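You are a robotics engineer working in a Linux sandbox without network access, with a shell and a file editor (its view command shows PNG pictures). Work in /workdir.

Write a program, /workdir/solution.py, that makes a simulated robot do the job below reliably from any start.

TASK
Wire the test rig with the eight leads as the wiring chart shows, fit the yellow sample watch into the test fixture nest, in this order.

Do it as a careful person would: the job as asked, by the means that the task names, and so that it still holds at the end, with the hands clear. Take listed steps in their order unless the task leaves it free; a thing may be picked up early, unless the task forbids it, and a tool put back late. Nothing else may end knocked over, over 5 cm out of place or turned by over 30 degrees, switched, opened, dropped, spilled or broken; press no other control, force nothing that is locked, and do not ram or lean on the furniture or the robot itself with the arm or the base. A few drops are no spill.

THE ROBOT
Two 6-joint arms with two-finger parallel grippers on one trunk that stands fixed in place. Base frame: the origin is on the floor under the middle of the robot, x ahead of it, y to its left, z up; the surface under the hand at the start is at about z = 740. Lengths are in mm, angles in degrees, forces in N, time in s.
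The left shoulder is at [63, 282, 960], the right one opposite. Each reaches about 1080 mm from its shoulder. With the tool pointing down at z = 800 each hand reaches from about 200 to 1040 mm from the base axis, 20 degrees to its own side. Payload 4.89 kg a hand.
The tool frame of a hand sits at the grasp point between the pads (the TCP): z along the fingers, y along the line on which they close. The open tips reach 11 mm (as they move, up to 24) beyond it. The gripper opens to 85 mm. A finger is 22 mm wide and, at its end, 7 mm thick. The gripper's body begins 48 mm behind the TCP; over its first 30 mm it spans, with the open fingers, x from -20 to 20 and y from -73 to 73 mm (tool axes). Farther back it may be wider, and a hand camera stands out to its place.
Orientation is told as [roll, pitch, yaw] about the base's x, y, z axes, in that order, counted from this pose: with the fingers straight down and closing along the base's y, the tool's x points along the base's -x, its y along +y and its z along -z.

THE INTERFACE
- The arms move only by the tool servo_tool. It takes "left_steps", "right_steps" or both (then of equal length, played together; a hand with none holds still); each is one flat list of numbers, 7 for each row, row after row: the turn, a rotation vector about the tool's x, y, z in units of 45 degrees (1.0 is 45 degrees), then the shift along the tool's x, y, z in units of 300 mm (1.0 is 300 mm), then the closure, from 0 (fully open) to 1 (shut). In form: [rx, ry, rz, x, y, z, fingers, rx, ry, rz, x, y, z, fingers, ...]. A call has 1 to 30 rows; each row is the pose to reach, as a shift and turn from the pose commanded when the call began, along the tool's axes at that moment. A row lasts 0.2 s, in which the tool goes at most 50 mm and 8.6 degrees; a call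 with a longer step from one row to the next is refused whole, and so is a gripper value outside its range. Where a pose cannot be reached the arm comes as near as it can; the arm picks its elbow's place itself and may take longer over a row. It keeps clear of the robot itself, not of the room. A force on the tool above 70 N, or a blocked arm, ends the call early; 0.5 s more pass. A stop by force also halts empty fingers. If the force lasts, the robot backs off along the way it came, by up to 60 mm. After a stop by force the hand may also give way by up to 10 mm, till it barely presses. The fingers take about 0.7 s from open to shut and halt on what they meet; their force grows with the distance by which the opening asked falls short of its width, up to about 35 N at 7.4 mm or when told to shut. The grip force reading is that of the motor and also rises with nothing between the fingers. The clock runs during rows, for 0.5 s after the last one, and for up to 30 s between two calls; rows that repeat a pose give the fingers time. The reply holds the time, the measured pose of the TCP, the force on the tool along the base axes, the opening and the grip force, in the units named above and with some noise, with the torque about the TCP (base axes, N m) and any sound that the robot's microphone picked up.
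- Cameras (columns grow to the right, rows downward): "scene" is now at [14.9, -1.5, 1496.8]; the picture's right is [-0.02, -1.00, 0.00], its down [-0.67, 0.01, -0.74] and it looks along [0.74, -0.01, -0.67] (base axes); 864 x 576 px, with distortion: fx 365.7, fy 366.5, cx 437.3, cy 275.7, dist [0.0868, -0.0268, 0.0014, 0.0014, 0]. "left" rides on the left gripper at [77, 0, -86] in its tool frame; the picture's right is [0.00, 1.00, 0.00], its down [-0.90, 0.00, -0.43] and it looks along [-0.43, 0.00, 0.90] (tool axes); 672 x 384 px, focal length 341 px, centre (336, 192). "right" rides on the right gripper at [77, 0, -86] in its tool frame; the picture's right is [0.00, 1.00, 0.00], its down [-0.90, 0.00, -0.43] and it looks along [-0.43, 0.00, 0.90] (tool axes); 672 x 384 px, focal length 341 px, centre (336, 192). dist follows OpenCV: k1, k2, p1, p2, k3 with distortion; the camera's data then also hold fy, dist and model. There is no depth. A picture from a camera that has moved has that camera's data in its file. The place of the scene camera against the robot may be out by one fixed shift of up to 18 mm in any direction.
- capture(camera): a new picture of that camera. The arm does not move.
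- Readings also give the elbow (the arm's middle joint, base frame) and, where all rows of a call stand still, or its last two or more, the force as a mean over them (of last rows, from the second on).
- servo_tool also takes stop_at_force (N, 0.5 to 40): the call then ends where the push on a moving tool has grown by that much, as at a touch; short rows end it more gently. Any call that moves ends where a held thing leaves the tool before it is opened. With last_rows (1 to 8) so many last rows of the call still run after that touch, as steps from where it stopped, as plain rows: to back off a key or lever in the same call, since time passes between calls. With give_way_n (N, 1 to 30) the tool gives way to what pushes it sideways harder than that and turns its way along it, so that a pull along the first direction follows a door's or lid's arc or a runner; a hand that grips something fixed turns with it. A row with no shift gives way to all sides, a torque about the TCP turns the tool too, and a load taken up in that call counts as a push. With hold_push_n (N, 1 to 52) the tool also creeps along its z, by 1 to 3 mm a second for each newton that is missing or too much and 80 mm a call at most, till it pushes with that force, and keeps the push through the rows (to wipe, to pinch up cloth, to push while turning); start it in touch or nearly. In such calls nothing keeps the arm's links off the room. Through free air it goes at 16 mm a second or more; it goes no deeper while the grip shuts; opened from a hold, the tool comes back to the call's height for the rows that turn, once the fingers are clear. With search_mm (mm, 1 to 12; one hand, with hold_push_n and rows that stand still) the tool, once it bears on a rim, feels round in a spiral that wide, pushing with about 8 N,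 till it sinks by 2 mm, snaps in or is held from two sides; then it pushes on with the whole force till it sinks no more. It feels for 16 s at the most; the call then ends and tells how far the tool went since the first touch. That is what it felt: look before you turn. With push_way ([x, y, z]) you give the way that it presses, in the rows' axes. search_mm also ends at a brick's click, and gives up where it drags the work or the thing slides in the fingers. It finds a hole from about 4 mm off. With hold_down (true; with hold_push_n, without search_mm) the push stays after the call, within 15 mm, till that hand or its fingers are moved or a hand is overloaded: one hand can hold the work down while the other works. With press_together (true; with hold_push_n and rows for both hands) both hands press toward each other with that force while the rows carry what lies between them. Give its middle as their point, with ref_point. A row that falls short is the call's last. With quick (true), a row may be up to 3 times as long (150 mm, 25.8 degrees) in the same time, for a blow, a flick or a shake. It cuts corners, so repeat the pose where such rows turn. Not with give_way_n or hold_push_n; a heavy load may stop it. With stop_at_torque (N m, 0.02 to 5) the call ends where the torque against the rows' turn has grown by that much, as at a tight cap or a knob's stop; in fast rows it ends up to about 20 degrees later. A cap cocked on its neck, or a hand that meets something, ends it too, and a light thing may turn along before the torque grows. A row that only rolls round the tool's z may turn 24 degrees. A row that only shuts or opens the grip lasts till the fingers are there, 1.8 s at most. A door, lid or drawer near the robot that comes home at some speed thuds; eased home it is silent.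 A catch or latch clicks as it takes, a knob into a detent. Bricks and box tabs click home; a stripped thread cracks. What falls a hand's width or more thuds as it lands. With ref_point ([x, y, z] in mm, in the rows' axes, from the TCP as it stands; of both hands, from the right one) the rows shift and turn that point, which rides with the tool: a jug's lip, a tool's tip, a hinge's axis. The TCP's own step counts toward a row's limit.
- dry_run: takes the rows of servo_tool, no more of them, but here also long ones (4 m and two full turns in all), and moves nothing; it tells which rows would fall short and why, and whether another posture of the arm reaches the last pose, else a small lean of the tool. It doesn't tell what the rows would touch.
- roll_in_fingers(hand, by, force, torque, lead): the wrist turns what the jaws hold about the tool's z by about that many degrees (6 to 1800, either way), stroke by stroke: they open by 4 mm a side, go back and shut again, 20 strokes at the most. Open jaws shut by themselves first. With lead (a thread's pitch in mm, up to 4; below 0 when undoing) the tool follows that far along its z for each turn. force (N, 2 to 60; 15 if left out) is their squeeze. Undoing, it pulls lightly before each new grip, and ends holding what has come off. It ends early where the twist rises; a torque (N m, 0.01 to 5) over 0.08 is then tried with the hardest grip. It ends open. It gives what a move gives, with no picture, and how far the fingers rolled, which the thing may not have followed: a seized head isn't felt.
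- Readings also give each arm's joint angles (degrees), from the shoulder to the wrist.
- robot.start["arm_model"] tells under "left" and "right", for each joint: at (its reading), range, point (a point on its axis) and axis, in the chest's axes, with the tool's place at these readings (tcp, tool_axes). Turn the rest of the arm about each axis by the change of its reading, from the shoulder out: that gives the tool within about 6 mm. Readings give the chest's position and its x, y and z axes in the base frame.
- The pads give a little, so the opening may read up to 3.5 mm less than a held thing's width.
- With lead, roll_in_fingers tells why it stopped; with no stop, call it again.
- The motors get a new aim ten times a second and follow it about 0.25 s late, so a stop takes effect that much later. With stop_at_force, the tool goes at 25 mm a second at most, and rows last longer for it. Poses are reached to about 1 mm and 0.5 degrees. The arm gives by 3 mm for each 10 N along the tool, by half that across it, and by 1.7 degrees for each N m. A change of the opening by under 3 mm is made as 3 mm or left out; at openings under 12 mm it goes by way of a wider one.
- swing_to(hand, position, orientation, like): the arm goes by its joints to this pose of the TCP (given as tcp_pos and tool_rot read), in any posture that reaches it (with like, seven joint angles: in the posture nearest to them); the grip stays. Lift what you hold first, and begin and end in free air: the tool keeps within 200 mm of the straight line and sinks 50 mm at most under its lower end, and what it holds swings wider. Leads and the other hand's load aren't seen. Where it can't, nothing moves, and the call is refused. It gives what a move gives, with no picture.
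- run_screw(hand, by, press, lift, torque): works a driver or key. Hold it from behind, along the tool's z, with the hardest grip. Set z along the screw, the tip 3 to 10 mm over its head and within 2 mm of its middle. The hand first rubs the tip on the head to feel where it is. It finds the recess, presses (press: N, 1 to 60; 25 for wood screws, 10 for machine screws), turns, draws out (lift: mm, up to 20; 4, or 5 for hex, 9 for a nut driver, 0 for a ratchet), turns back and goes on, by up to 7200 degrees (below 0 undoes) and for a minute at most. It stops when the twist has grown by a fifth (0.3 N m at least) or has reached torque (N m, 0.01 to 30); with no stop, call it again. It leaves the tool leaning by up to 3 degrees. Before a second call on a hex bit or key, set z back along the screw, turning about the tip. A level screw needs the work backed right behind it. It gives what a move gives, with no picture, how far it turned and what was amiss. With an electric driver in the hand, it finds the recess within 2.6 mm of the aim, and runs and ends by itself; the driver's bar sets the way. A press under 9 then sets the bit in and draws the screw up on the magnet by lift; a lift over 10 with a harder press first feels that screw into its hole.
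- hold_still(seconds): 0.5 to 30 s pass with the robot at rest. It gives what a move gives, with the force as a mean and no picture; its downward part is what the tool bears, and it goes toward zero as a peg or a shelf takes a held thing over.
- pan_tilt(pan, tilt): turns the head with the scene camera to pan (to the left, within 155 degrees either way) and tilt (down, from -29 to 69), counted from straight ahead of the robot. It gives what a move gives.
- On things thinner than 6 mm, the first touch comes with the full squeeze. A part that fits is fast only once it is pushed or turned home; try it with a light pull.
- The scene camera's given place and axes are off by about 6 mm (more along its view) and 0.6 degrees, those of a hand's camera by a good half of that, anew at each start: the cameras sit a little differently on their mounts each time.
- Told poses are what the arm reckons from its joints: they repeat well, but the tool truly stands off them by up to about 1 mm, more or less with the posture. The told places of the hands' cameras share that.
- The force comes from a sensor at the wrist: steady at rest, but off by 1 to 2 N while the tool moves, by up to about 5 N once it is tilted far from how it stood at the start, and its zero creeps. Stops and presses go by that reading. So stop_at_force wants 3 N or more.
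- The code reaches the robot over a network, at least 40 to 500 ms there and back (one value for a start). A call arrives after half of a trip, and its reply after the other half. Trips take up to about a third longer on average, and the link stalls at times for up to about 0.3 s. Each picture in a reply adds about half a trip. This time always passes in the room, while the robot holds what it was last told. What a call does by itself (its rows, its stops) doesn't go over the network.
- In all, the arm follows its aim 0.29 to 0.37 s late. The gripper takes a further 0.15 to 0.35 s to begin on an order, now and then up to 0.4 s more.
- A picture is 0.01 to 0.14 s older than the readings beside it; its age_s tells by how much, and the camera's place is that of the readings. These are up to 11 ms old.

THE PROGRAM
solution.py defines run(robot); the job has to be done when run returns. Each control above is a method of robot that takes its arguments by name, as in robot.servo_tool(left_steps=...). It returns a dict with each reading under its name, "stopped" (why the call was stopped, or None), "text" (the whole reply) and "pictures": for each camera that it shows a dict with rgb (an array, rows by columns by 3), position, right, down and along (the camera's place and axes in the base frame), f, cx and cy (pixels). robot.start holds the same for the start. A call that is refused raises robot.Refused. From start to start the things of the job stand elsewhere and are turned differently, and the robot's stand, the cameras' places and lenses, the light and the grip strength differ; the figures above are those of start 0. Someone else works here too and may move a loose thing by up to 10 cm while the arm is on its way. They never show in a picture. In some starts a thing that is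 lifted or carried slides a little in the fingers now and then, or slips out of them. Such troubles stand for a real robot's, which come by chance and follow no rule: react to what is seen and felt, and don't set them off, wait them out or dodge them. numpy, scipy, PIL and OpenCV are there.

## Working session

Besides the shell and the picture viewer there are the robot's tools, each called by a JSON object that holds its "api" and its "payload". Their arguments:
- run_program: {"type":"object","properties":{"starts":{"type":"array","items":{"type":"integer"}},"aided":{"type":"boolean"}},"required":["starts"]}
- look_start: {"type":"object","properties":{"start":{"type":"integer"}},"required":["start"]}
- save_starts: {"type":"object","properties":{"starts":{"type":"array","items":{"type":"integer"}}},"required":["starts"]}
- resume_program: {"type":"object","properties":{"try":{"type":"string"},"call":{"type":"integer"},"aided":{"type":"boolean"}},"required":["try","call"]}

Start 0 reads:
time: 0.0
left_tcp_pos: [656.5, 299.1, 1088.6]
left_tool_rot: [0.0, 0.0, 0.0]
left_wrist_force: [0.0, 0.0, 0.0]
left_wrist_torque: [0.0, 0.0, 0.0]
left_width: 85.1
left_grasp_force: 0.0
left_joint angles: [-1.2, 14.2, 0.0, 81.9, 96.1, 90.0, -1.2]
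left_elbow: [164.2, 415.2, 1371.9]
right_tcp_pos: [664.6, -265.2, 1027.6]
right_tool_rot: [0.0, 0.0, 0.0]
right_wrist_force: [0.0, 0.0, 0.0]
right_wrist_torque: [0.0, 0.0, 0.0]
right_width: 85.1
right_grasp_force: 0.1
right_joint angles: [2.0, 17.7, 0.0, 86.4, 104.1, 90.0, 2.0]
right_elbow: [189.1, -409.0, 1365.2]
chest position: [-0.0, -0.2, 959.9]
chest axes: [[1.0, 0.0, 0.0], [0.0, 1.0, 0.0], [0.0, 0.0, 1.0]]
head pan, tilt: [-0.9, 42.4]
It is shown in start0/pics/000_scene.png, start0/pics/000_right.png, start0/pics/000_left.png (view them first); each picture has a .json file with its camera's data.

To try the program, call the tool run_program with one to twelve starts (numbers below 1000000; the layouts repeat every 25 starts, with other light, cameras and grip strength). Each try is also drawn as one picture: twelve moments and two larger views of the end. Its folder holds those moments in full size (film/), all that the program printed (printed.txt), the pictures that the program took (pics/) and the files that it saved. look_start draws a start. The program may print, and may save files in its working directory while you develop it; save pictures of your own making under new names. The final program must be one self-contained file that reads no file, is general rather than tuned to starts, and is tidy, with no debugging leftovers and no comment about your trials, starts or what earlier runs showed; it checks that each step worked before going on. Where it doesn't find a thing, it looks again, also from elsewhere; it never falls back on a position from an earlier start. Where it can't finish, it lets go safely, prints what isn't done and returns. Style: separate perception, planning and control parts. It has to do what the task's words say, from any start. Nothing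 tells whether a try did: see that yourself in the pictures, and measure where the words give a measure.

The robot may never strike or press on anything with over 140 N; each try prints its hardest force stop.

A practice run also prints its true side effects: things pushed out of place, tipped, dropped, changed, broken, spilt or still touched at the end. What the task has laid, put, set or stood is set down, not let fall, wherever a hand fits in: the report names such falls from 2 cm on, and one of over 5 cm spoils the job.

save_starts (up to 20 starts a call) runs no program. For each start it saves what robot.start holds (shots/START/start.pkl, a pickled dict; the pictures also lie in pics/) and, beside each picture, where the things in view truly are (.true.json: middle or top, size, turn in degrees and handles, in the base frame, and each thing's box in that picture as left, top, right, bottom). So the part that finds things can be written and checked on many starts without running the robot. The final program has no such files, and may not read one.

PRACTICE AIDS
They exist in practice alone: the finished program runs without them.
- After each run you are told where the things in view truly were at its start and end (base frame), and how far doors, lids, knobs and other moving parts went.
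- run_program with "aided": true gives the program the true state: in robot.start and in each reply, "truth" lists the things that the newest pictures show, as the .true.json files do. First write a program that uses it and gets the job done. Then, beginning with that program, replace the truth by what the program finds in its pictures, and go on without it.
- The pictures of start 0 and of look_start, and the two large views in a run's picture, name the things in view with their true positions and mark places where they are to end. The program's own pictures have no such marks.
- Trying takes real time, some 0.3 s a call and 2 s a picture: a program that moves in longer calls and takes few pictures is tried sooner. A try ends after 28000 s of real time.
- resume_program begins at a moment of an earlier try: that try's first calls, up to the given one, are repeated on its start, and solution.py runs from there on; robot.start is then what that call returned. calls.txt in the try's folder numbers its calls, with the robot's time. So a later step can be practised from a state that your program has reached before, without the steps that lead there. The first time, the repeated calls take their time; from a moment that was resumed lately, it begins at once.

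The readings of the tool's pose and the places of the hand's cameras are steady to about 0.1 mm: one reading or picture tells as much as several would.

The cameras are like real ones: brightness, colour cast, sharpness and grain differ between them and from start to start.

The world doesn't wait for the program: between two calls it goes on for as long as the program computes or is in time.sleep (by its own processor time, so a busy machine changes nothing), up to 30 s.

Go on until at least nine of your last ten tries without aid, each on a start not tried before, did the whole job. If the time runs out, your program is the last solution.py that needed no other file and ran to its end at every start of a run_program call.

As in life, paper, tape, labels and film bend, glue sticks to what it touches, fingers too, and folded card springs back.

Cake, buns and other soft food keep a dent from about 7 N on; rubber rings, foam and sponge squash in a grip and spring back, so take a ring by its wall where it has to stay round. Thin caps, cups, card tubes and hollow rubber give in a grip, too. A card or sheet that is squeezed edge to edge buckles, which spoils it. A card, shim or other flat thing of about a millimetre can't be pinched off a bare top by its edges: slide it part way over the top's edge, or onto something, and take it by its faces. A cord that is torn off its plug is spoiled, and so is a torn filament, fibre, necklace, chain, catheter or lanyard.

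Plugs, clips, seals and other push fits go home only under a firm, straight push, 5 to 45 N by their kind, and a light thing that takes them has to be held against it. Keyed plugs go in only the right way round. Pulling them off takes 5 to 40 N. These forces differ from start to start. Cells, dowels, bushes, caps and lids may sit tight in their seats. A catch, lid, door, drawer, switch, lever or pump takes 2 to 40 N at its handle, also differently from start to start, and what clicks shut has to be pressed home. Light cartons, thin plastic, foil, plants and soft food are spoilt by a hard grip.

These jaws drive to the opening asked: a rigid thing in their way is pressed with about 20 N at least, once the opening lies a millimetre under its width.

```bash
cd /workdir; ls -laR . | head -50; nproc; free -g; python3 -c "import numpy, scipy, cv2, PIL; print(numpy.__version__, scipy.__version__, cv2.__version__, PIL.__version__)"; python3 --version
```

```text
.:
total 16
drwxr-xr-x  4 agent agent 4096 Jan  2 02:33 .
drwxr-xr-x 22 root  root  4096 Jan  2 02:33 ..
drwxr-xr-x  2 agent agent 4096 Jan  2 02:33 pics
drwxr-xr-x  3 agent agent 4096 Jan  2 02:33 start0

./pics:
total 8
drwxr-xr-x 2 agent agent 4096 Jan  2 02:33 .
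drwxr-xr-x 4 agent agent 4096 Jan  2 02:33 ..

./start0:
total 12
drwxr-xr-x 3 agent agent 4096 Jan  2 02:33 .
drwxr-xr-x 4 agent agent 4096 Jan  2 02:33 ..
drwxr-xr-x 2 agent agent 4096 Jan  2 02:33 pics

./start0/pics:
total 1204
drwxr-xr-x 2 agent agent   4096 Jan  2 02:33 .
drwxr-xr-x 3 agent agent   4096 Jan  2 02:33 ..
-rw-r--r-- 1 agent agent    194 Jan  1  1970 000_left.json
-rw-r--r-- 1 agent agent 338118 Jan  1  1970 000_left.png
-rw-r--r-- 1 agent agent    194 Jan  1  1970 000_right.json
-rw-r--r-- 1 agent agent 306087 Jan  1  1970 000_right.png
-rw-r--r-- 1 agent agent    271 Jan  1  1970 000_scene.json
-rw-r--r-- 1 agent agent 561875 Jan  1  1970 000_scene.png
2
               total        used        free      shared  buff/cache   available
Mem:               3           0           3           0           0           3
Swap:              0           0           0
2.3.5 1.16.1 4.12.0 12.3.0
Python 3.13.15
```

View /workdir/start0/pics/000_scene.png

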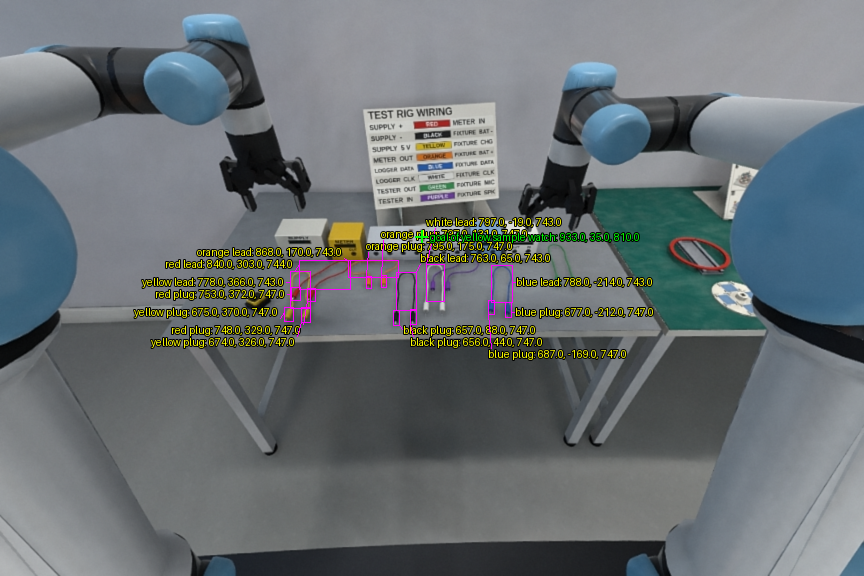

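View /workdir/start0/pics/000_right.png

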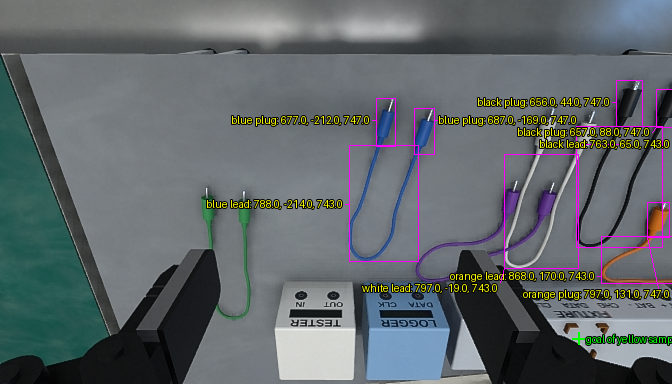

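View /workdir/start0/pics/000_left.png

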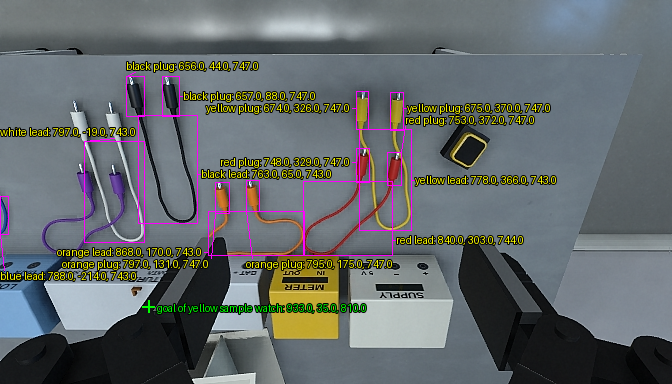

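{"api": "save_starts", "payload": {"starts": [0,1,2,3,4,5,6,7,8,9,10,11]}}

```text
shots/0: start.pkl, pics/000_scene.true.json, pics/000_right.true.json, pics/000_left.true.json
shots/1: start.pkl, pics/000_scene.true.json, pics/000_right.true.json, pics/000_left.true.json
shots/2: start.pkl, pics/000_scene.true.json, pics/000_right.true.json, pics/000_left.true.json
shots/3: start.pkl, pics/000_scene.true.json, pics/000_right.true.json, pics/000_left.true.json
shots/4: start.pkl, pics/000_scene.true.json, pics/000_right.true.json, pics/000_left.true.json
shots/5: start.pkl, pics/000_scene.true.json, pics/000_right.true.json, pics/000_left.true.json
shots/6: start.pkl, pics/000_scene.true.json, pics/000_right.true.json, pics/000_left.true.json
shots/7: start.pkl, pics/000_scene.true.json, pics/000_right.true.json, pics/000_left.true.json
shots/8: start.pkl, pics/000_scene.true.json, pics/000_right.true.json, pics/000_left.true.json
shots/9: start.pkl, pics/000_scene.true.json, pics/000_right.true.json, pics/000_left.true.json
shots/10: start.pkl, pics/000_scene.true.json, pics/000_right.true.json, pics/000_left.true.json
shots/11: start.pkl, pics/000_scene.true.json, pics/000_right.true.json, pics/000_left.true.json
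```

```bash
cd /workdir; cat start0/pics/*.json; ls -R shots | head -40
```

```text
{"position": [579.3, 298.6, 1174.4], "right": [-0.0001, 1.0, 0.0013], "down": [0.9027, -0.0004, 0.4302], "along": [0.4302, 0.0013, -0.9027], "f": 341.3, "cx": 336.0, "cy": 192.0, "age_s": 0.031}{"position": [588.3, -265.3, 1113.0], "right": [-0.0002, 1.0, 0.0011], "down": [0.9028, -0.0003, 0.4302], "along": [0.4302, 0.001, -0.9028], "f": 341.3, "cx": 336.0, "cy": 192.0, "age_s": 0.043}{"position": [14.9, -1.5, 1496.8], "right": [-0.0152, -0.9999, 0.0], "down": [-0.6736, 0.0103, -0.739], "along": [0.7389, -0.0113, -0.6737], "f": 365.7, "cx": 437.3, "cy": 275.7, "fy": 366.5, "dist": [0.0868, -0.0268, 0.0014, 0.0014, 0], "model": "radial", "age_s": 0.03}shots:
0
1
10
11
2
3
4
5
6
7
8
9

shots/0:
pics
start.pkl

shots/0/pics:
000_left.json
000_left.png
000_left.true.json
000_right.json
000_right.png
000_right.true.json
000_scene.json
000_scene.png
000_scene.true.json

shots/1:
pics
start.pkl

shots/1/pics:
000_left.json
000_left.png
000_left.true.json
000_right.json
000_right.png
000_right.true.json
```

```bash
cd /workdir; cat shots/0/pics/000_scene.true.json; echo; echo; cat shots/0/pics/000_left.true.json; echo; python3 -c "
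import pickle
s=pickle.load(open('shots/0/start.pkl','rb'))
for k,v in s.items():
    if k=='pictures':
        for c,p in v.items(): print(c,{a:(b.shape if a=='rgb' else b) for a,b in p.items()})
    else: print(k,repr(v))
"
```

```text
{"time_s": 0.0, "things": [{"name": "red lead", "centre": [840.0, 303.0, 744.0], "corners": [[775.0, 370.0, 747.0], [770.0, 326.0, 747.0], [880.0, 245.0, 742.0], [898.0, 271.0, 742.0]], "top_z": 747.0, "box": [299, 260, 350, 289]}, {"name": "red plug", "centre": [753.0, 372.0, 747.0], "size": [14.0, 14.0, 48.0], "yaw": -97.0, "tilt": 90, "foot_top_z": [740.0, 754.0], "box": [291, 287, 300, 300]}, {"name": "red plug", "centre": [748.0, 329.0, 747.0], "size": [14.0, 14.0, 48.0], "yaw": -97.0, "tilt": 90, "foot_top_z": [740.0, 754.0], "box": [307, 288, 315, 301]}, {"name": "black lead", "centre": [763.0, 65.0, 743.0], "corners": [[833.0, 81.0, 742.0], [679.0, 87.0, 747.0], [678.0, 43.0, 747.0], [834.0, 50.0, 742.0]], "top_z": 747.0, "box": [396, 272, 416, 310]}, {"name": "black plug", "centre": [657.0, 88.0, 747.0], "size": [14.0, 14.0, 48.0], "yaw": -91.0, "tilt": 90, "foot_top_z": [740.0, 754.0], "box": [393, 310, 399, 325]}, {"name": "black plug", "centre": [656.0, 44.0, 747.0], "size": [14.0, 14.0, 48.0], "yaw": -91.0, "tilt": 90, "foot_top_z": [740.0, 754.0], "box": [410, 309, 416, 324]}, {"name": "yellow lead", "centre": [778.0, 366.0, 743.0], "corners": [[838.0, 399.0, 742.0], [697.0, 369.0, 747.0], [696.0, 325.0, 747.0], [850.0, 365.0, 742.0]], "top_z": 747.0, "box": [290, 271, 310, 308]}, {"name": "yellow plug", "centre": [675.0, 370.0, 747.0], "size": [14.0, 14.0, 48.0], "yaw": -92.0, "tilt": 90, "foot_top_z": [740.0, 754.0], "box": [284, 307, 293, 321]}, {"name": "yellow plug", "centre": [674.0, 326.0, 747.0], "size": [14.0, 14.0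, 48.0], "yaw": -92.0, "tilt": 90, "foot_top_z": [740.0, 754.0], "box": [301, 307, 310, 322]}, {"name": "orange lead", "centre": [868.0, 170.0, 743.0], "corners": [[887.0, 230.0, 742.0], [844.0, 236.0, 742.0], [819.0, 133.0, 747.0], [890.0, 100.0, 742.0]], "top_z": 747.0, "box": [348, 260, 398, 277]}, {"name": "orange plug", "centre": [795.0, 175.0, 747.0], "size": [14.0, 14.0, 48.0], "yaw": -86.0, "tilt": 90, "foot_top_z": [740.0, 754.0], "box": [366, 276, 371, 288]}, {"name": "orange plug", "centre": [797.0, 131.0, 747.0], "size": [14.0, 14.0, 48.0], "yaw": -86.0, "tilt": 90, "foot_top_z": [740.0, 754.0], "box": [381, 275, 386, 287]}, {"name": "blue lead", "centre": [788.0, -214.0, 743.0], "corners": [[710.0, -174.0, 747.0], [701.0, -217.0, 747.0], [853.0, -241.0, 742.0], [860.0, -217.0, 742.0]], "top_z": 747.0, "box": [491, 265, 512, 302]}, {"name": "blue plug", "centre": [687.0, -169.0, 747.0], "size": [14.0, 14.0, 52.0], "yaw": -103.0, "tilt": 90, "foot_top_z": [740.0, 754.0], "box": [488, 300, 494, 314]}, {"name": "blue plug", "centre": [677.0, -212.0, 747.0], "size": [14.0, 14.0, 52.0], "yaw": -103.0, "tilt": 90, "foot_top_z": [740.0, 754.0], "box": [505, 302, 511, 317]}, {"name": "white lead", "centre": [797.0, -19.0, 743.0], "corners": [[713.0, 7.0, 747.0], [711.0, -37.0, 747.0], [867.0, -36.0, 742.0], [867.0, -4.0, 742.0]], "top_z": 747.0, "box": [426, 264, 444, 301]}]}

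{"time_s": 0.0, "things": [{"name": "red lead", "centre": [840.0, 303.0, 744.0], "corners": [[775.0, 370.0, 747.0], [770.0, 326.0, 747.0], [880.0, 245.0, 742.0], [898.0, 271.0, 742.0]], "top_z": 747.0, "box": [303, 181, 392, 255]}, {"name": "red plug", "centre": [753.0, 372.0, 747.0], "size": [14.0, 14.0, 48.0], "yaw": -97.0, "tilt": 90, "foot_top_z": [740.0, 754.0], "box": [387, 152, 401, 185]}, {"name": "red plug", "centre": [748.0, 329.0, 747.0], "size": [14.0, 14.0, 48.0], "yaw": -97.0, "tilt": 90, "foot_top_z": [740.0, 754.0], "box": [356, 148, 369, 182]}, {"name": "black lead", "centre": [763.0, 65.0, 743.0], "corners": [[833.0, 81.0, 742.0], [679.0, 87.0, 747.0], [678.0, 43.0, 747.0], [834.0, 50.0, 742.0]], "top_z": 747.0, "box": [138, 115, 197, 223]}, {"name": "black plug", "centre": [657.0, 88.0, 747.0], "size": [14.0, 14.0, 48.0], "yaw": -91.0, "tilt": 90, "foot_top_z": [740.0, 754.0], "box": [162, 76, 179, 116]}, {"name": "black plug", "centre": [656.0, 44.0, 747.0], "size": [14.0, 14.0, 48.0], "yaw": -91.0, "tilt": 90, "foot_top_z": [740.0, 754.0], "box": [126, 76, 144, 116]}, {"name": "yellow lead", "centre": [778.0, 366.0, 743.0], "corners": [[838.0, 399.0, 742.0], [697.0, 369.0, 747.0], [696.0, 325.0, 747.0], [850.0, 365.0, 742.0]], "top_z": 747.0, "box": [359, 129, 411, 230]}, {"name": "yellow plug", "centre": [675.0, 370.0, 747.0], "size": [14.0, 14.0, 48.0], "yaw": -92.0, "tilt": 90, "foot_top_z": [740.0, 754.0], "box": [390, 92, 403, 130]}, {"name": "yellow plug", "centre": [674.0, 326.0, 747.0], "size": [14.0, 14.0, 48.0], "yaw": -92.0, "tilt": 90, "foot_top_z": [740.0, 754.0], "box": [356, 91, 368, 129]}, {"name": "orange lead", "centre": [868.0, 170.0, 743.0], "corners": [[887.0, 230.0, 742.0], [844.0, 236.0, 742.0], [819.0, 133.0, 747.0], [890.0, 100.0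, 742.0]], "top_z": 747.0, "box": [208, 211, 304, 255]}, {"name": "orange plug", "centre": [795.0, 175.0, 747.0], "size": [14.0, 14.0, 48.0], "yaw": -86.0, "tilt": 90, "foot_top_z": [740.0, 754.0], "box": [246, 180, 259, 211]}, {"name": "orange plug", "centre": [797.0, 131.0, 747.0], "size": [14.0, 14.0, 48.0], "yaw": -86.0, "tilt": 90, "foot_top_z": [740.0, 754.0], "box": [215, 182, 229, 213]}, {"name": "blue lead", "centre": [788.0, -214.0, 743.0], "corners": [[710.0, -174.0, 747.0], [701.0, -217.0, 747.0], [853.0, -241.0, 742.0], [860.0, -217.0, 742.0]], "top_z": 747.0, "box": [0, 196, 8, 234]}, {"name": "blue plug", "centre": [687.0, -169.0, 747.0], "size": [14.0, 14.0, 52.0], "yaw": -103.0, "tilt": 90, "foot_top_z": [740.0, 754.0]}, {"name": "blue plug", "centre": [677.0, -212.0, 747.0], "size": [14.0, 14.0, 52.0], "yaw": -103.0, "tilt": 90, "foot_top_z": [740.0, 754.0]}, {"name": "white lead", "centre": [797.0, -19.0, 743.0], "corners": [[713.0, 7.0, 747.0], [711.0, -37.0, 747.0], [867.0, -36.0, 742.0], [867.0, -4.0, 742.0]], "top_z": 747.0, "box": [84, 141, 144, 242]}]}
stopped None
text 'time: 0.0\nleft_tcp_pos: [656.5, 299.1, 1088.6]\nleft_tool_rot: [0.0, 0.0, 0.0]\nleft_wrist_force: [0.0, 0.0, 0.0]\nleft_wrist_torque: [0.0, 0.0, 0.0]\nleft_width: 85.1\nleft_grasp_force: 0.0\nleft_joint angles: [-1.2, 14.2, 0.0, 81.9, 96.1, 90.0, -1.2]\nleft_elbow: [164.2, 415.2, 1371.9]\nright_tcp_pos: [664.6, -265.2, 1027.6]\nright_tool_rot: [0.0, 0.0, 0.0]\nright_wrist_force: [0.0, 0.0, 0.0]\nright_wrist_torque: [0.0, 0.0, 0.0]\nright_width: 85.1\nright_grasp_force: 0.1\nright_joint angles: [2.0, 17.7, 0.0, 86.4, 104.1, 90.0, 2.0]\nright_elbow: [189.1, -409.0, 1365.2]\nchest position: [-0.0, -0.2, 959.9]\nchest axes: [[1.0, 0.0, 0.0], [0.0, 1.0, 0.0], [0.0, 0.0, 1.0]]\nhead pan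, tilt: [-0.9, 42.4]'
time 0.0
left_tcp_pos [656.5, 299.1, 1088.6]
left_tool_rot [0.0, 0.0, 0.0]
left_wrist_force [0.0, 0.0, 0.0]
left_wrist_torque [0.0, 0.0, 0.0]
left_width 85.1
left_grasp_force 0.0
left_joint angles [-1.2, 14.2, 0.0, 81.9, 96.1, 90.0, -1.2]
left_elbow [164.2, 415.2, 1371.9]
right_tcp_pos [664.6, -265.2, 1027.6]
right_tool_rot [0.0, 0.0, 0.0]
right_wrist_force [0.0, 0.0, 0.0]
right_wrist_torque [0.0, 0.0, 0.0]
right_width 85.1
right_grasp_force 0.1
right_joint angles [2.0, 17.7, 0.0, 86.4, 104.1, 90.0, 2.0]
right_elbow [189.1, -409.0, 1365.2]
chest position [-0.0, -0.2, 959.9]
chest axes [[1.0, 0.0, 0.0], [0.0, 1.0, 0.0], [0.0, 0.0, 1.0]]
head pan, tilt [-0.9, 42.4]
scene {'position': array([  14.9,   -1.5, 1496.8]), 'right': array([-0.0152, -0.9999,  0.    ]), 'down': array([-0.6736,  0.0103, -0.739 ]), 'along': array([ 0.7389, -0.0113, -0.6737]), 'f': 365.7, 'cx': 437.3, 'cy': 275.7, 'fy': 366.5, 'dist': array([ 0.0868, -0.0268,  0.0014,  0.0014,  0.    ]), 'model': 'radial', 'age_s': 0.03, 'rgb': (576, 864, 3)}
right {'position': array([ 588.3, -265.3, 1113. ]), 'right': array([-2.0e-04,  1.0e+00,  1.1e-03]), 'down': array([ 9.028e-01, -3.000e-04,  4.302e-01]), 'along': array([ 0.4302,  0.001 , -0.9028]), 'f': 341.3, 'cx': 336.0, 'cy': 192.0, 'age_s': 0.043, 'rgb': (384, 672, 3)}
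left {'position': array([ 579.3,  298.6, 1174.4]), 'right': array([-1.0e-04,  1.0e+00,  1.3e-03]), 'down': array([ 9.027e-01, -4.000e-04,  4.302e-01]), 'along': array([ 0.4302,  0.0013, -0.9027]), 'f': 341.3, 'cx': 336.0, 'cy': 192.0, 'age_s': 0.031, 'rgb': (384, 672, 3)}
arm_model {'left': {'at': [-1.24, 14.16, 0.0, 81.89, 96.06, 90.0, -1.23], 'range': [[-170.0, 170.0], [-95.0, 112.0], [0.0, 0.0], [2.0, 164.0], [-66.0, 273.0], [-170.0, 170.0], [-175.0, 175.0]], 'point': [[60.0, 420.0, 0.0], [63.0, 282.0, 0.0], [63.0, 282.0, 0.0], [164.1, 415.2, 412.1], [553.8, 423.7, 370.8], [556.6, 296.7, 370.8], [656.6, 298.9, 270.8]], 'axis': [[0.0, 0.0, -1.0], [-0.0216, 0.9998, 0.0], [0.0, 0.0, 0.0], [-0.0216, 0.9998, 0.0], [0.0216, -0.9998, 0.0], [0.9998, 0.0216, 0.0003], [-0.0003, 0.0, 1.0]], 'slides': [False, False, False, False, False, False, False], 'tcp': [656.6, 298.9, 128.8], 'tool_axes': [[-1.0, -0.0002, -0.0003], [-0.0002, 1.0, 0.0], [0.0003, 0.0, -1.0]]}, 'right': {'at': [1.97, 17.72, 0.0, 86.35, 104.07, 90.01, 1.98], 'range': [[-170.0, 170.0], [-95.0, 112.0], [0.0, 0.0], [2.0, 164.0], [-66.0, 273.0], [-170.0, 170.0], [-175.0, 175.0]], 'point': [[60.0, -420.0, 0.0], [55.3, -282.1, 0.0], [55.3, -282.1, 0.0], [189.0, -408.6, 404.8], [569.0, -395.5, 309.5], [564.7, -268.5, 309.5], [664.6, -265.1, 209.5]], 'axis': [[0.0, 0.0, 1.0], [-0.0344, 0.9994, 0.0], [0.0, 0.0, 0.0], [-0.0344, 0.9994, 0.0], [0.0344, -0.9994, 0.0], [-0.9994, -0.0344, 0.0], [0.0, -0.0001, -1.0]], 'slides': [False, False, False, False, False, False, False], 'tcp': [664.6, -265.1, 67.5], 'tool_axes': [[-1.0, 0.0001, 0.0], [0.0001, 1.0, -0.0001], [0.0, -0.0001, -1.0]]}}
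```

```bash
cd /workdir; mkdir -p tmp; python3 -c "
import cv2, numpy as np
ims=[]
for s in range(12):
    im=cv2.imread(f'shots/{s}/pics/000_scene.png')[70:370,190:700]
    cv2.putText(im,str(s),(5,25),0,1,(0,0,255),2)
    ims.append(im)
for k in range(2):
    g=np.vstack([np.hstack(ims[k*6+i*2:k*6+i*2+2]) for i in range(3)])
    cv2.imwrite(f'tmp/scenes{k}.png',cv2.resize(g,None,fx=1.5,fy=1.5,interpolation=cv2.INTER_CUBIC))
"
```

```text
(no output)
```

View /workdir/tmp/scenes0.png

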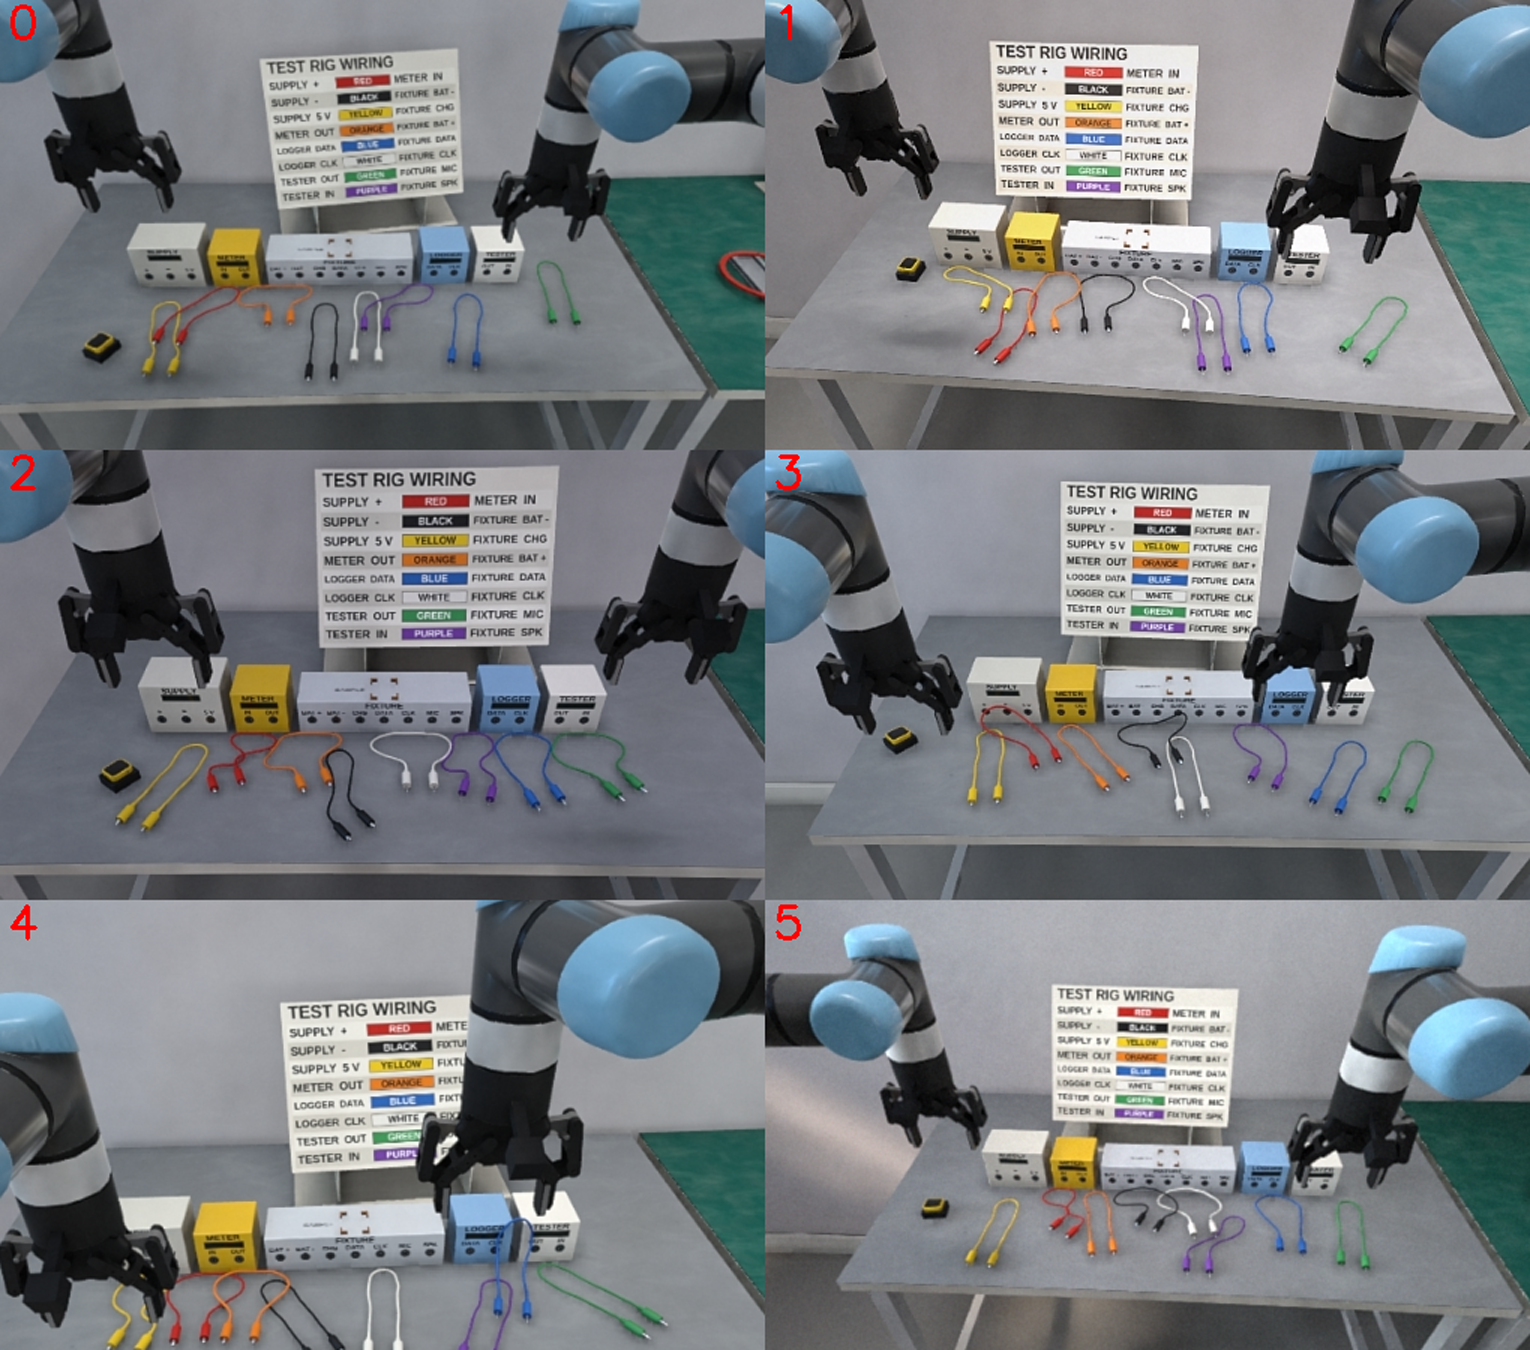

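View /workdir/tmp/scenes1.png

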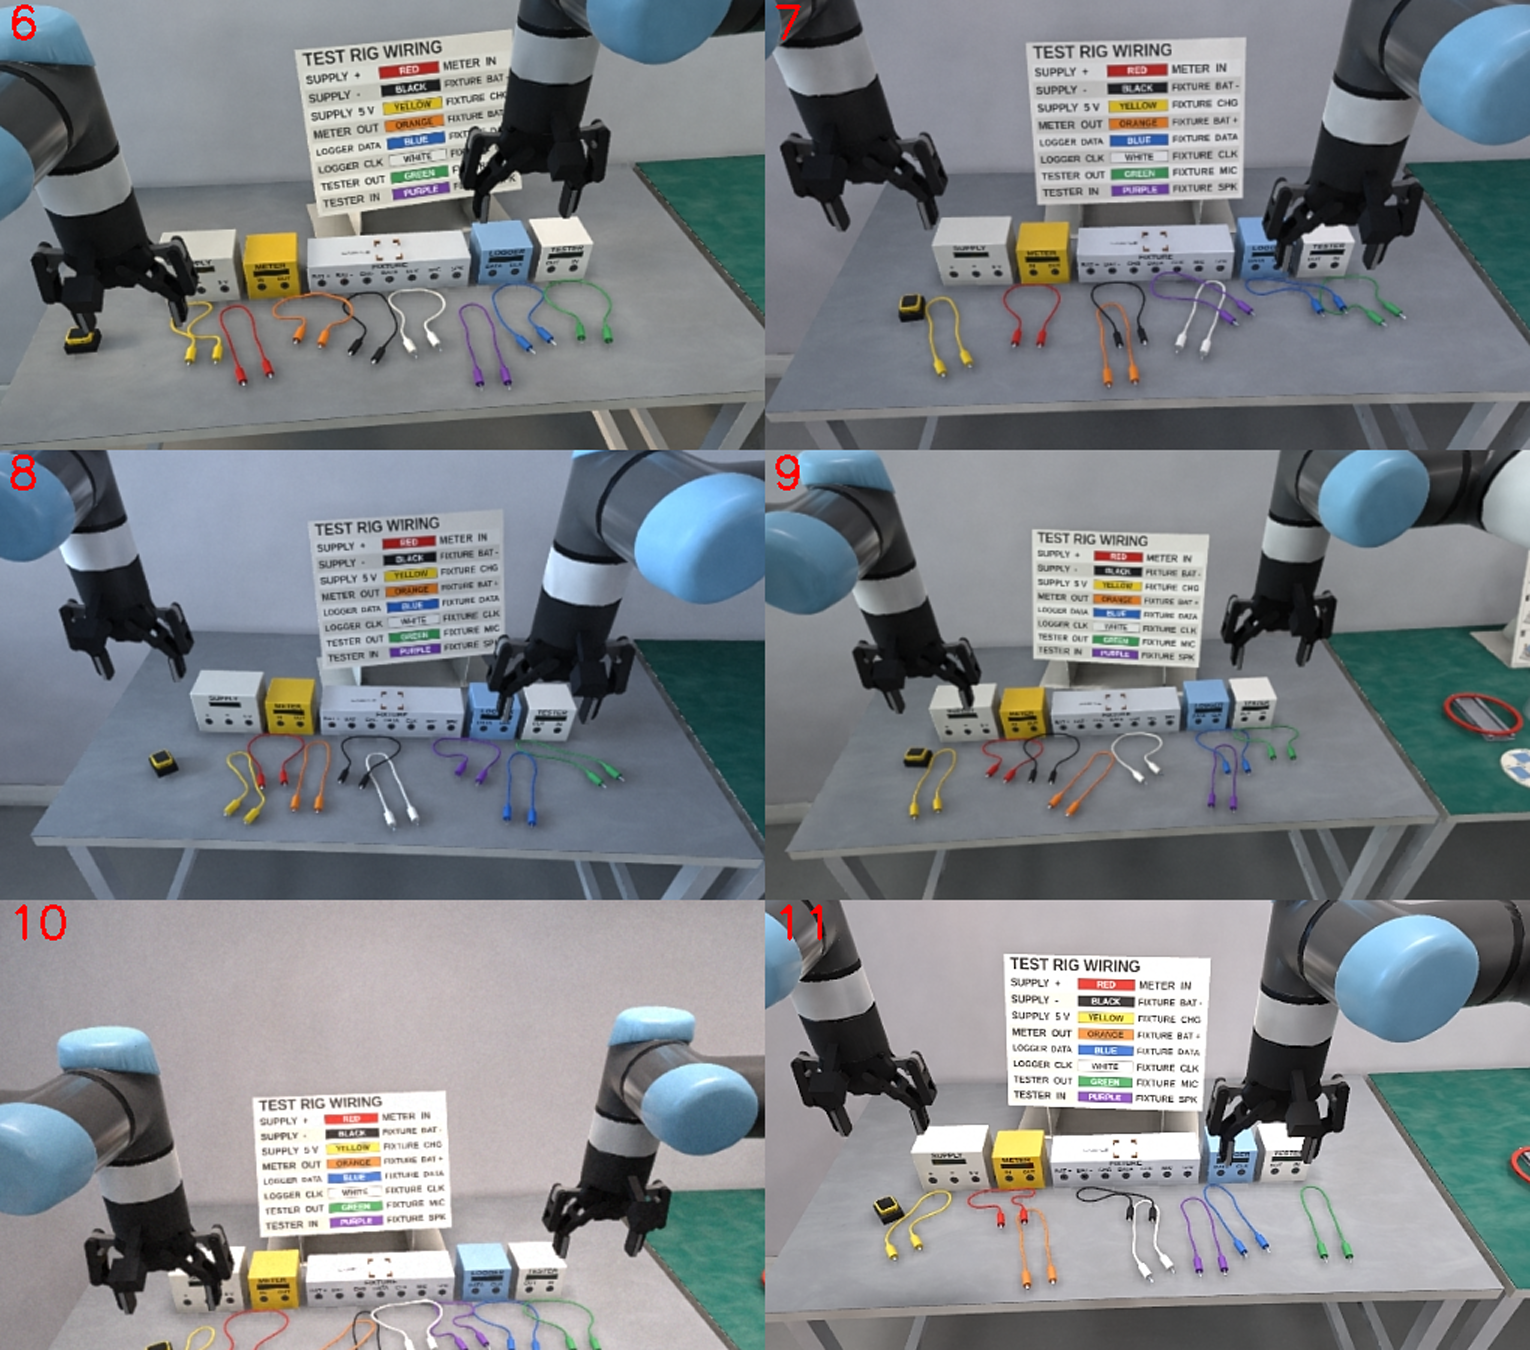

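```bash
cd /workdir; python3 -c "
import json,pickle
for s in range(12):
    st=pickle.load(open(f'shots/{s}/start.pkl','rb'))
    print(s, st['left_tcp_pos'], st['left_tool_rot'], st['right_tcp_pos'], st['right_tool_rot'], st['head pan, tilt'], st['chest position'], st['pictures']['scene']['position'], st['pictures']['scene']['f'], st['pictures']['left']['f'], st['pictures']['right']['f'], st['pictures']['left']['rgb'].shape, st['pictures']['left'].get('dist'))
    for c in ['scene','left','right']:
        t=json.load(open(f'shots/{s}/pics/000_{c}.true.json'))
        print('   ',c,len(t['things']), sorted(set(x['name'] for x in t['things'])) if c=='scene' else '')
"
python3 -c "
import cv2, numpy as np
ims=[]
for s in [1,3,4,7]:
    ims.append(np.hstack([cv2.imread(f'/workdir/shots/{s}/pics/000_{c}.png')[::-1,::-1] for c in ['left','right']]))
cv2.imwrite('/workdir/tmp/a.png',np.vstack(ims))
"
```

```text
0 [656.5, 299.1, 1088.6] [0.0, 0.0, 0.0] [664.6, -265.2, 1027.6] [0.0, 0.0, 0.0] [-0.9, 42.4] [-0.0, -0.2, 959.9] [  14.9   -1.5 1496.8] 365.7 341.3 341.3 (384, 672, 3) None
    scene 16 ['black lead', 'black plug', 'blue lead', 'blue plug', 'orange lead', 'orange plug', 'red lead', 'red plug', 'white lead', 'yellow lead', 'yellow plug']
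    left 16 
    right 16 
1 [688.6, 417.9, 1057.2] [0.1, 0.0, -0.1] [536.3, -162.2, 1099.1] [0.1, 0.0, 0.0] [4.9, 43.3] [-0.0, 0.0, 959.7] [  13.7    8.6 1495.1] 379.1 341.3 341.3 (384, 672, 3) None
    scene 16 ['black lead', 'black plug', 'blue lead', 'blue plug', 'orange lead', 'orange plug', 'red lead', 'red plug', 'white lead', 'yellow lead', 'yellow plug']
    left 16 
    right 16 
2 [581.5, 230.0, 1084.9] [0.0, -0.1, 0.1] [661.5, -326.4, 1031.6] [0.0, 0.0, 0.0] [0.8, 42.1] [0.2, -0.1, 960.0] [1.5200e+01 1.4000e+00 1.4972e+03] 428.3 341.3 341.3 (384, 672, 3) None
    scene 16 ['black lead', 'black plug', 'blue lead', 'blue plug', 'orange lead', 'orange plug', 'red lead', 'red plug', 'white lead', 'yellow lead', 'yellow plug']
    left 16 
    right 16 
3 [549.7, 297.1, 1030.6] [0.0, 0.0, 0.0] [604.5, -191.2, 1036.4] [0.0, 0.0, -0.1] [1.1, 43.3] [0.1, -0.1, 960.1] [  14.     1.8 1495. ] 371.9 341.3 341.3 (384, 672, 3) None
    scene 16 ['black lead', 'black plug', 'blue lead', 'blue plug', 'orange lead', 'orange plug', 'red lead', 'red plug', 'white lead', 'yellow lead', 'yellow plug']
    left 16 
    right 16 
4 [509.7, 233.9, 1034.5] [0.0, 0.0, 0.0] [542.4, -140.9, 1123.4] [0.0, 0.0, 0.0] [-2.4, 35.3] [0.0, 0.0, 960.1] [  21.2   -4.5 1509.6] 452.2 341.3 341.3 (384, 672, 3) None
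    scene 16 ['black lead', 'black plug', 'blue lead', 'blue plug', 'orange lead', 'orange plug', 'red lead', 'red plug', 'white lead', 'yellow lead', 'yellow plug']
    left 16 
    right 16 
5 [676.3, 352.6, 1023.6] [0.0, 0.0, 0.0] [573.5, -238.0, 1051.4] [0.1, -0.1, 0.0] [2.7, 42.2] [-0.2, 0.1, 959.9] [  15.     4.8 1497. ] 333.2 341.3 341.3 (384, 672, 3) None
    scene 16 ['black lead', 'black plug', 'blue lead', 'blue plug', 'orange lead', 'orange plug', 'red lead', 'red plug', 'white lead', 'yellow lead', 'yellow plug']
    left 16 
    right 16 
6 [522.6, 203.1, 1042.8] [0.0, 0.0, 0.0] [578.6, -225.5, 1116.5] [0.0, 0.0, 0.0] [-4.8, 42.0] [-0.1, -0.0, 960.1] [  14.9   -8.5 1497.3] 409.2 341.3 341.3 (384, 672, 3) None
    scene 16 ['black lead', 'black plug', 'blue lead', 'blue plug', 'orange lead', 'orange plug', 'red lead', 'red plug', 'white lead', 'yellow lead', 'yellow plug']
    left 16 
    right 16 
7 [567.6, 256.6, 1120.0] [0.0, 0.0, 0.0] [513.8, -221.6, 1092.9] [0.2, 0.1, 0.0] [-2.1, 42.7] [-0.0, 0.0, 960.0] [  14.5   -3.7 1496.1] 390.5 341.3 341.3 (384, 672, 3) None
    scene 16 ['black lead', 'black plug', 'blue lead', 'blue plug', 'orange lead', 'orange plug', 'red lead', 'red plug', 'white lead', 'yellow lead', 'yellow plug']
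    left 16 
    right 16 
8 [619.2, 326.3, 1080.7] [-0.1, -0.2, -0.1] [529.1, -185.8, 1097.1] [0.0, 0.0, 0.0] [1.4, 42.7] [-0.0, 0.0, 960.0] [  14.6    2.5 1496.2] 355.0 341.3 341.3 (384, 672, 3) None
    scene 16 ['black lead', 'black plug', 'blue lead', 'blue plug', 'orange lead', 'orange plug', 'red lead', 'red plug', 'white lead', 'yellow lead', 'yellow plug']
    left 16 
    right 16 
9 [582.4, 244.2, 1083.3] [0.0, 0.0, -0.1] [610.7, -238.4, 1115.0] [0.0, 0.0, 0.0] [-3.0, 43.2] [-0.0, 0.1, 960.1] [  14.    -5.3 1495.3] 323.6 341.3 341.3 (384, 672, 3) None
    scene 16 ['black lead', 'black plug', 'blue lead', 'blue plug', 'orange lead', 'orange plug', 'red lead', 'red plug', 'white lead', 'yellow lead', 'yellow plug']
    left 16 
    right 16 
10 [524.2, 199.0, 1088.3] [0.0, 0.0, 0.0] [614.4, -331.5, 1076.5] [0.0, 0.0, 0.0] [-3.2, 31.1] [-0.1, -0.1, 960.0] [  24.3   -6.2 1517.6] 372.7 341.3 341.3 (384, 672, 3) None
    scene 16 ['black lead', 'black plug', 'blue lead', 'blue plug', 'orange lead', 'orange plug', 'red lead', 'red plug', 'white lead', 'yellow lead', 'yellow plug']
    left 16 
    right 16 
11 [620.5, 292.5, 1089.2] [0.0, 0.0, 0.1] [532.4, -176.5, 1097.8] [0.0, -0.1, -0.1] [-1.6, 43.2] [-0.1, 0.0, 959.9] [  14.1   -2.8 1495.3] 374.1 341.3 341.3 (384, 672, 3) None
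    scene 16 ['black lead', 'black plug', 'blue lead', 'blue plug', 'orange lead', 'orange plug', 'red lead', 'red plug', 'white lead', 'yellow lead', 'yellow plug']
    left 16 
    right 16 
```

View /workdir/tmp/a.png

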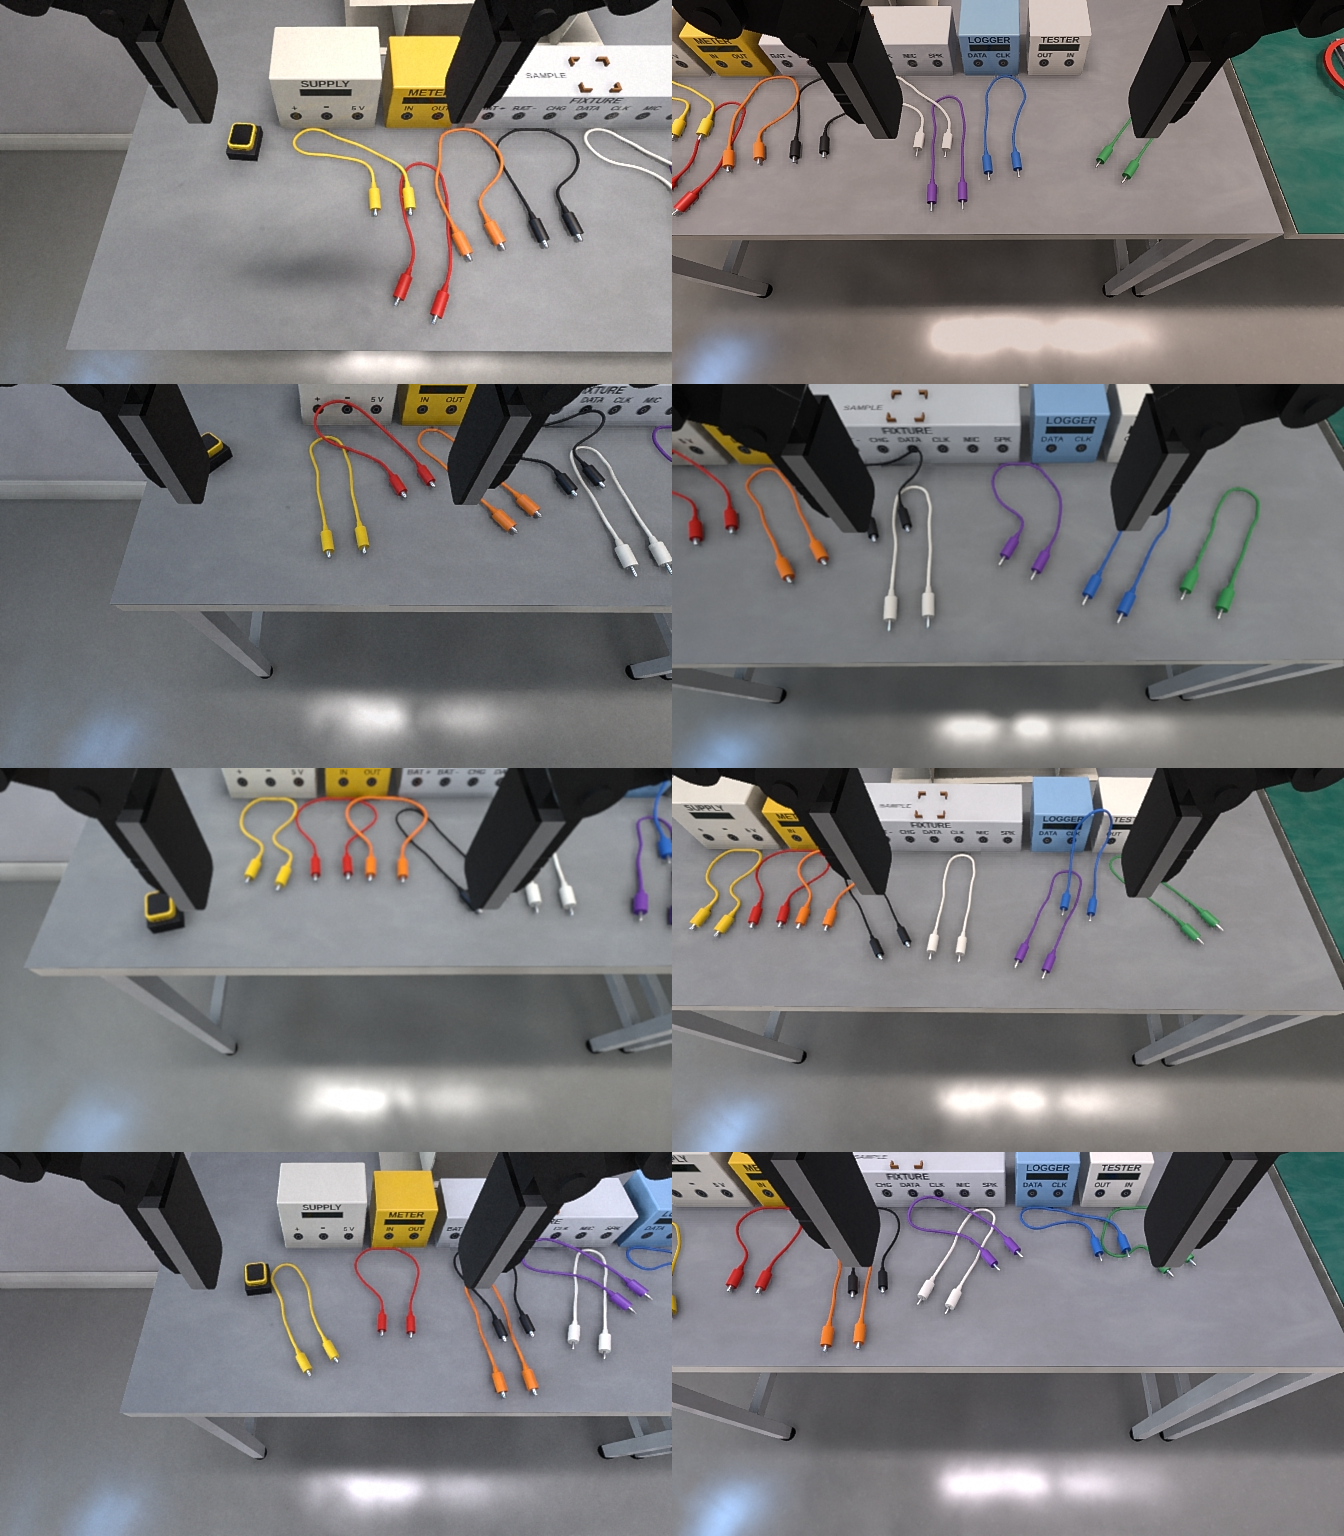

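```bash
mkdir -p /workdir/dev && cd /workdir && cat > dev/explore_base.py <<'EOF'
import numpy as np, cv2, json, pickle, time
from scipy.spatial.transform import Rotation as Rot
DOWN = np.diag([-1.0, 1.0, -1.0])
def rpy_to_R(rpy):
    return Rot.from_euler('xyz', rpy, degrees=True).as_matrix() @ DOWN
def tool(yaw, pitch=0.0, roll=0.0):
    # pitch>0: fingers lean forward (away from camera side)
    return rpy_to_R([roll, -pitch, yaw])
class Arm:
    def __init__(s, robot, side, st):
        s.r=robot; s.side=side; s.read(st); s.p=s.mp.copy(); s.R=s.mR.copy(); s.grip=1-min(85,s.width)/85
    def read(s, st):
        s.st=st; k=s.side+'_'
        s.mp=np.array(st[k+'tcp_pos'],float); s.mR=rpy_to_R(st[k+'tool_rot']); s.width=st[k+'width']; s.F=np.array(st[k+'wrist_force']); s.q=st[k+'joint angles']
    def rows(s, poses, grip):
        out=[]
        for p,R in poses:
            out+=list(Rot.from_matrix(s.R.T@R).as_rotvec(degrees=True)/45)+list(s.R.T@(p-s.p)/300)+[grip]
        return [float(x) for x in out]
    def go(s, p=None, R=None, width=None, step=40, turn=8, hold=0, **kw):
        p=s.p if p is None else np.array(p,float); R=s.R if R is None else R
        if width is not None: s.grip=float(np.clip(1-width/85,0,1))
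        rv=Rot.from_matrix(s.R.T@R).as_rotvec(degrees=True)
        n=int(max(1,np.ceil(np.linalg.norm(p-s.p)/step),np.ceil(np.linalg.norm(rv)/turn)))
        poses=[(s.p+(p-s.p)*i/n, s.R@Rot.from_rotvec(rv*i/n,degrees=True).as_matrix()) for i in range(1,n+1)]
        poses+=[poses[-1]]*hold
        while poses:
            part,poses=poses[:20],poses[20:]
            t=time.time()
            st=s.r.servo_tool(**{s.side+'_steps':s.rows(part,s.grip)},**kw)
            s.read(st)
            if st['stopped']:
                s.p=s.mp.copy(); s.R=s.mR.copy(); print('STOP',st['stopped']); break
            s.p,s.R=part[-1]
        print(s.side,'t',st['time'],'at',s.mp,'err',np.round(s.mp-s.p,1),np.round(Rot.from_matrix(s.mR@s.R.T).as_rotvec(degrees=True),1),'w',s.width,'F',s.F,'q',s.q, 'pics',list(st.get('pictures',{}) or {}))
        return st
EOF
cat dev/explore_base.py > solution.py; cat >> solution.py <<'EOF'
def run(robot):
    st=robot.start
    print(st.get('truth'))
    L=Arm(robot,'left',st); Rr=Arm(robot,'right',st)
    r=L.go([760,250,900],tool(0,30)); print(r['text']); print([k for k in r])
    r=robot.capture(camera='left'); print(r['text']); print(r.get('truth'))
    L.go([830,250,800],tool(0,40),width=14,hold=3); r=robot.capture(camera='left'); print(r.get('truth'))
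    L.go([830,100,810],tool(0,40),width=85,hold=3); r=robot.capture(camera='left'); print(r.get('truth'))
    L.go([930,35,900],tool(0,0)); r=robot.capture(camera='left'); print(r.get('truth'))
    L.go([950,35,860],tool(0,-20)); r=robot.capture(camera='left'); print(r.get('truth'))
    L.go([700,350,900],tool(0,0))
    L.go([720,350,800],tool(0,-20)); r=robot.capture(camera='left'); print(r.get('truth'))
    L.go([760,460,830],tool(0,0)); r=robot.capture(camera='left'); print(r.get('truth'))
    L.go([740,460,790],tool(0,40)); r=robot.capture(camera='left'); print(r.get('truth'))
    L.go([700,400,950],tool(0,0))
    Rr.go([830,-50,810],tool(0,40)); r=robot.capture(camera='right'); print(r.get('truth'))
    Rr.go([830,-200,810],tool(0,40)); r=robot.capture(camera='right'); print(r.get('truth'))
    Rr.go([700,-190,900],tool(0,0))
    Rr.go([720,-190,800],tool(0,-20)); r=robot.capture(camera='right'); print(r.get('truth'))
    Rr.go([700,-250,950],tool(0,0))
EOF
```

```text
(no output)
```

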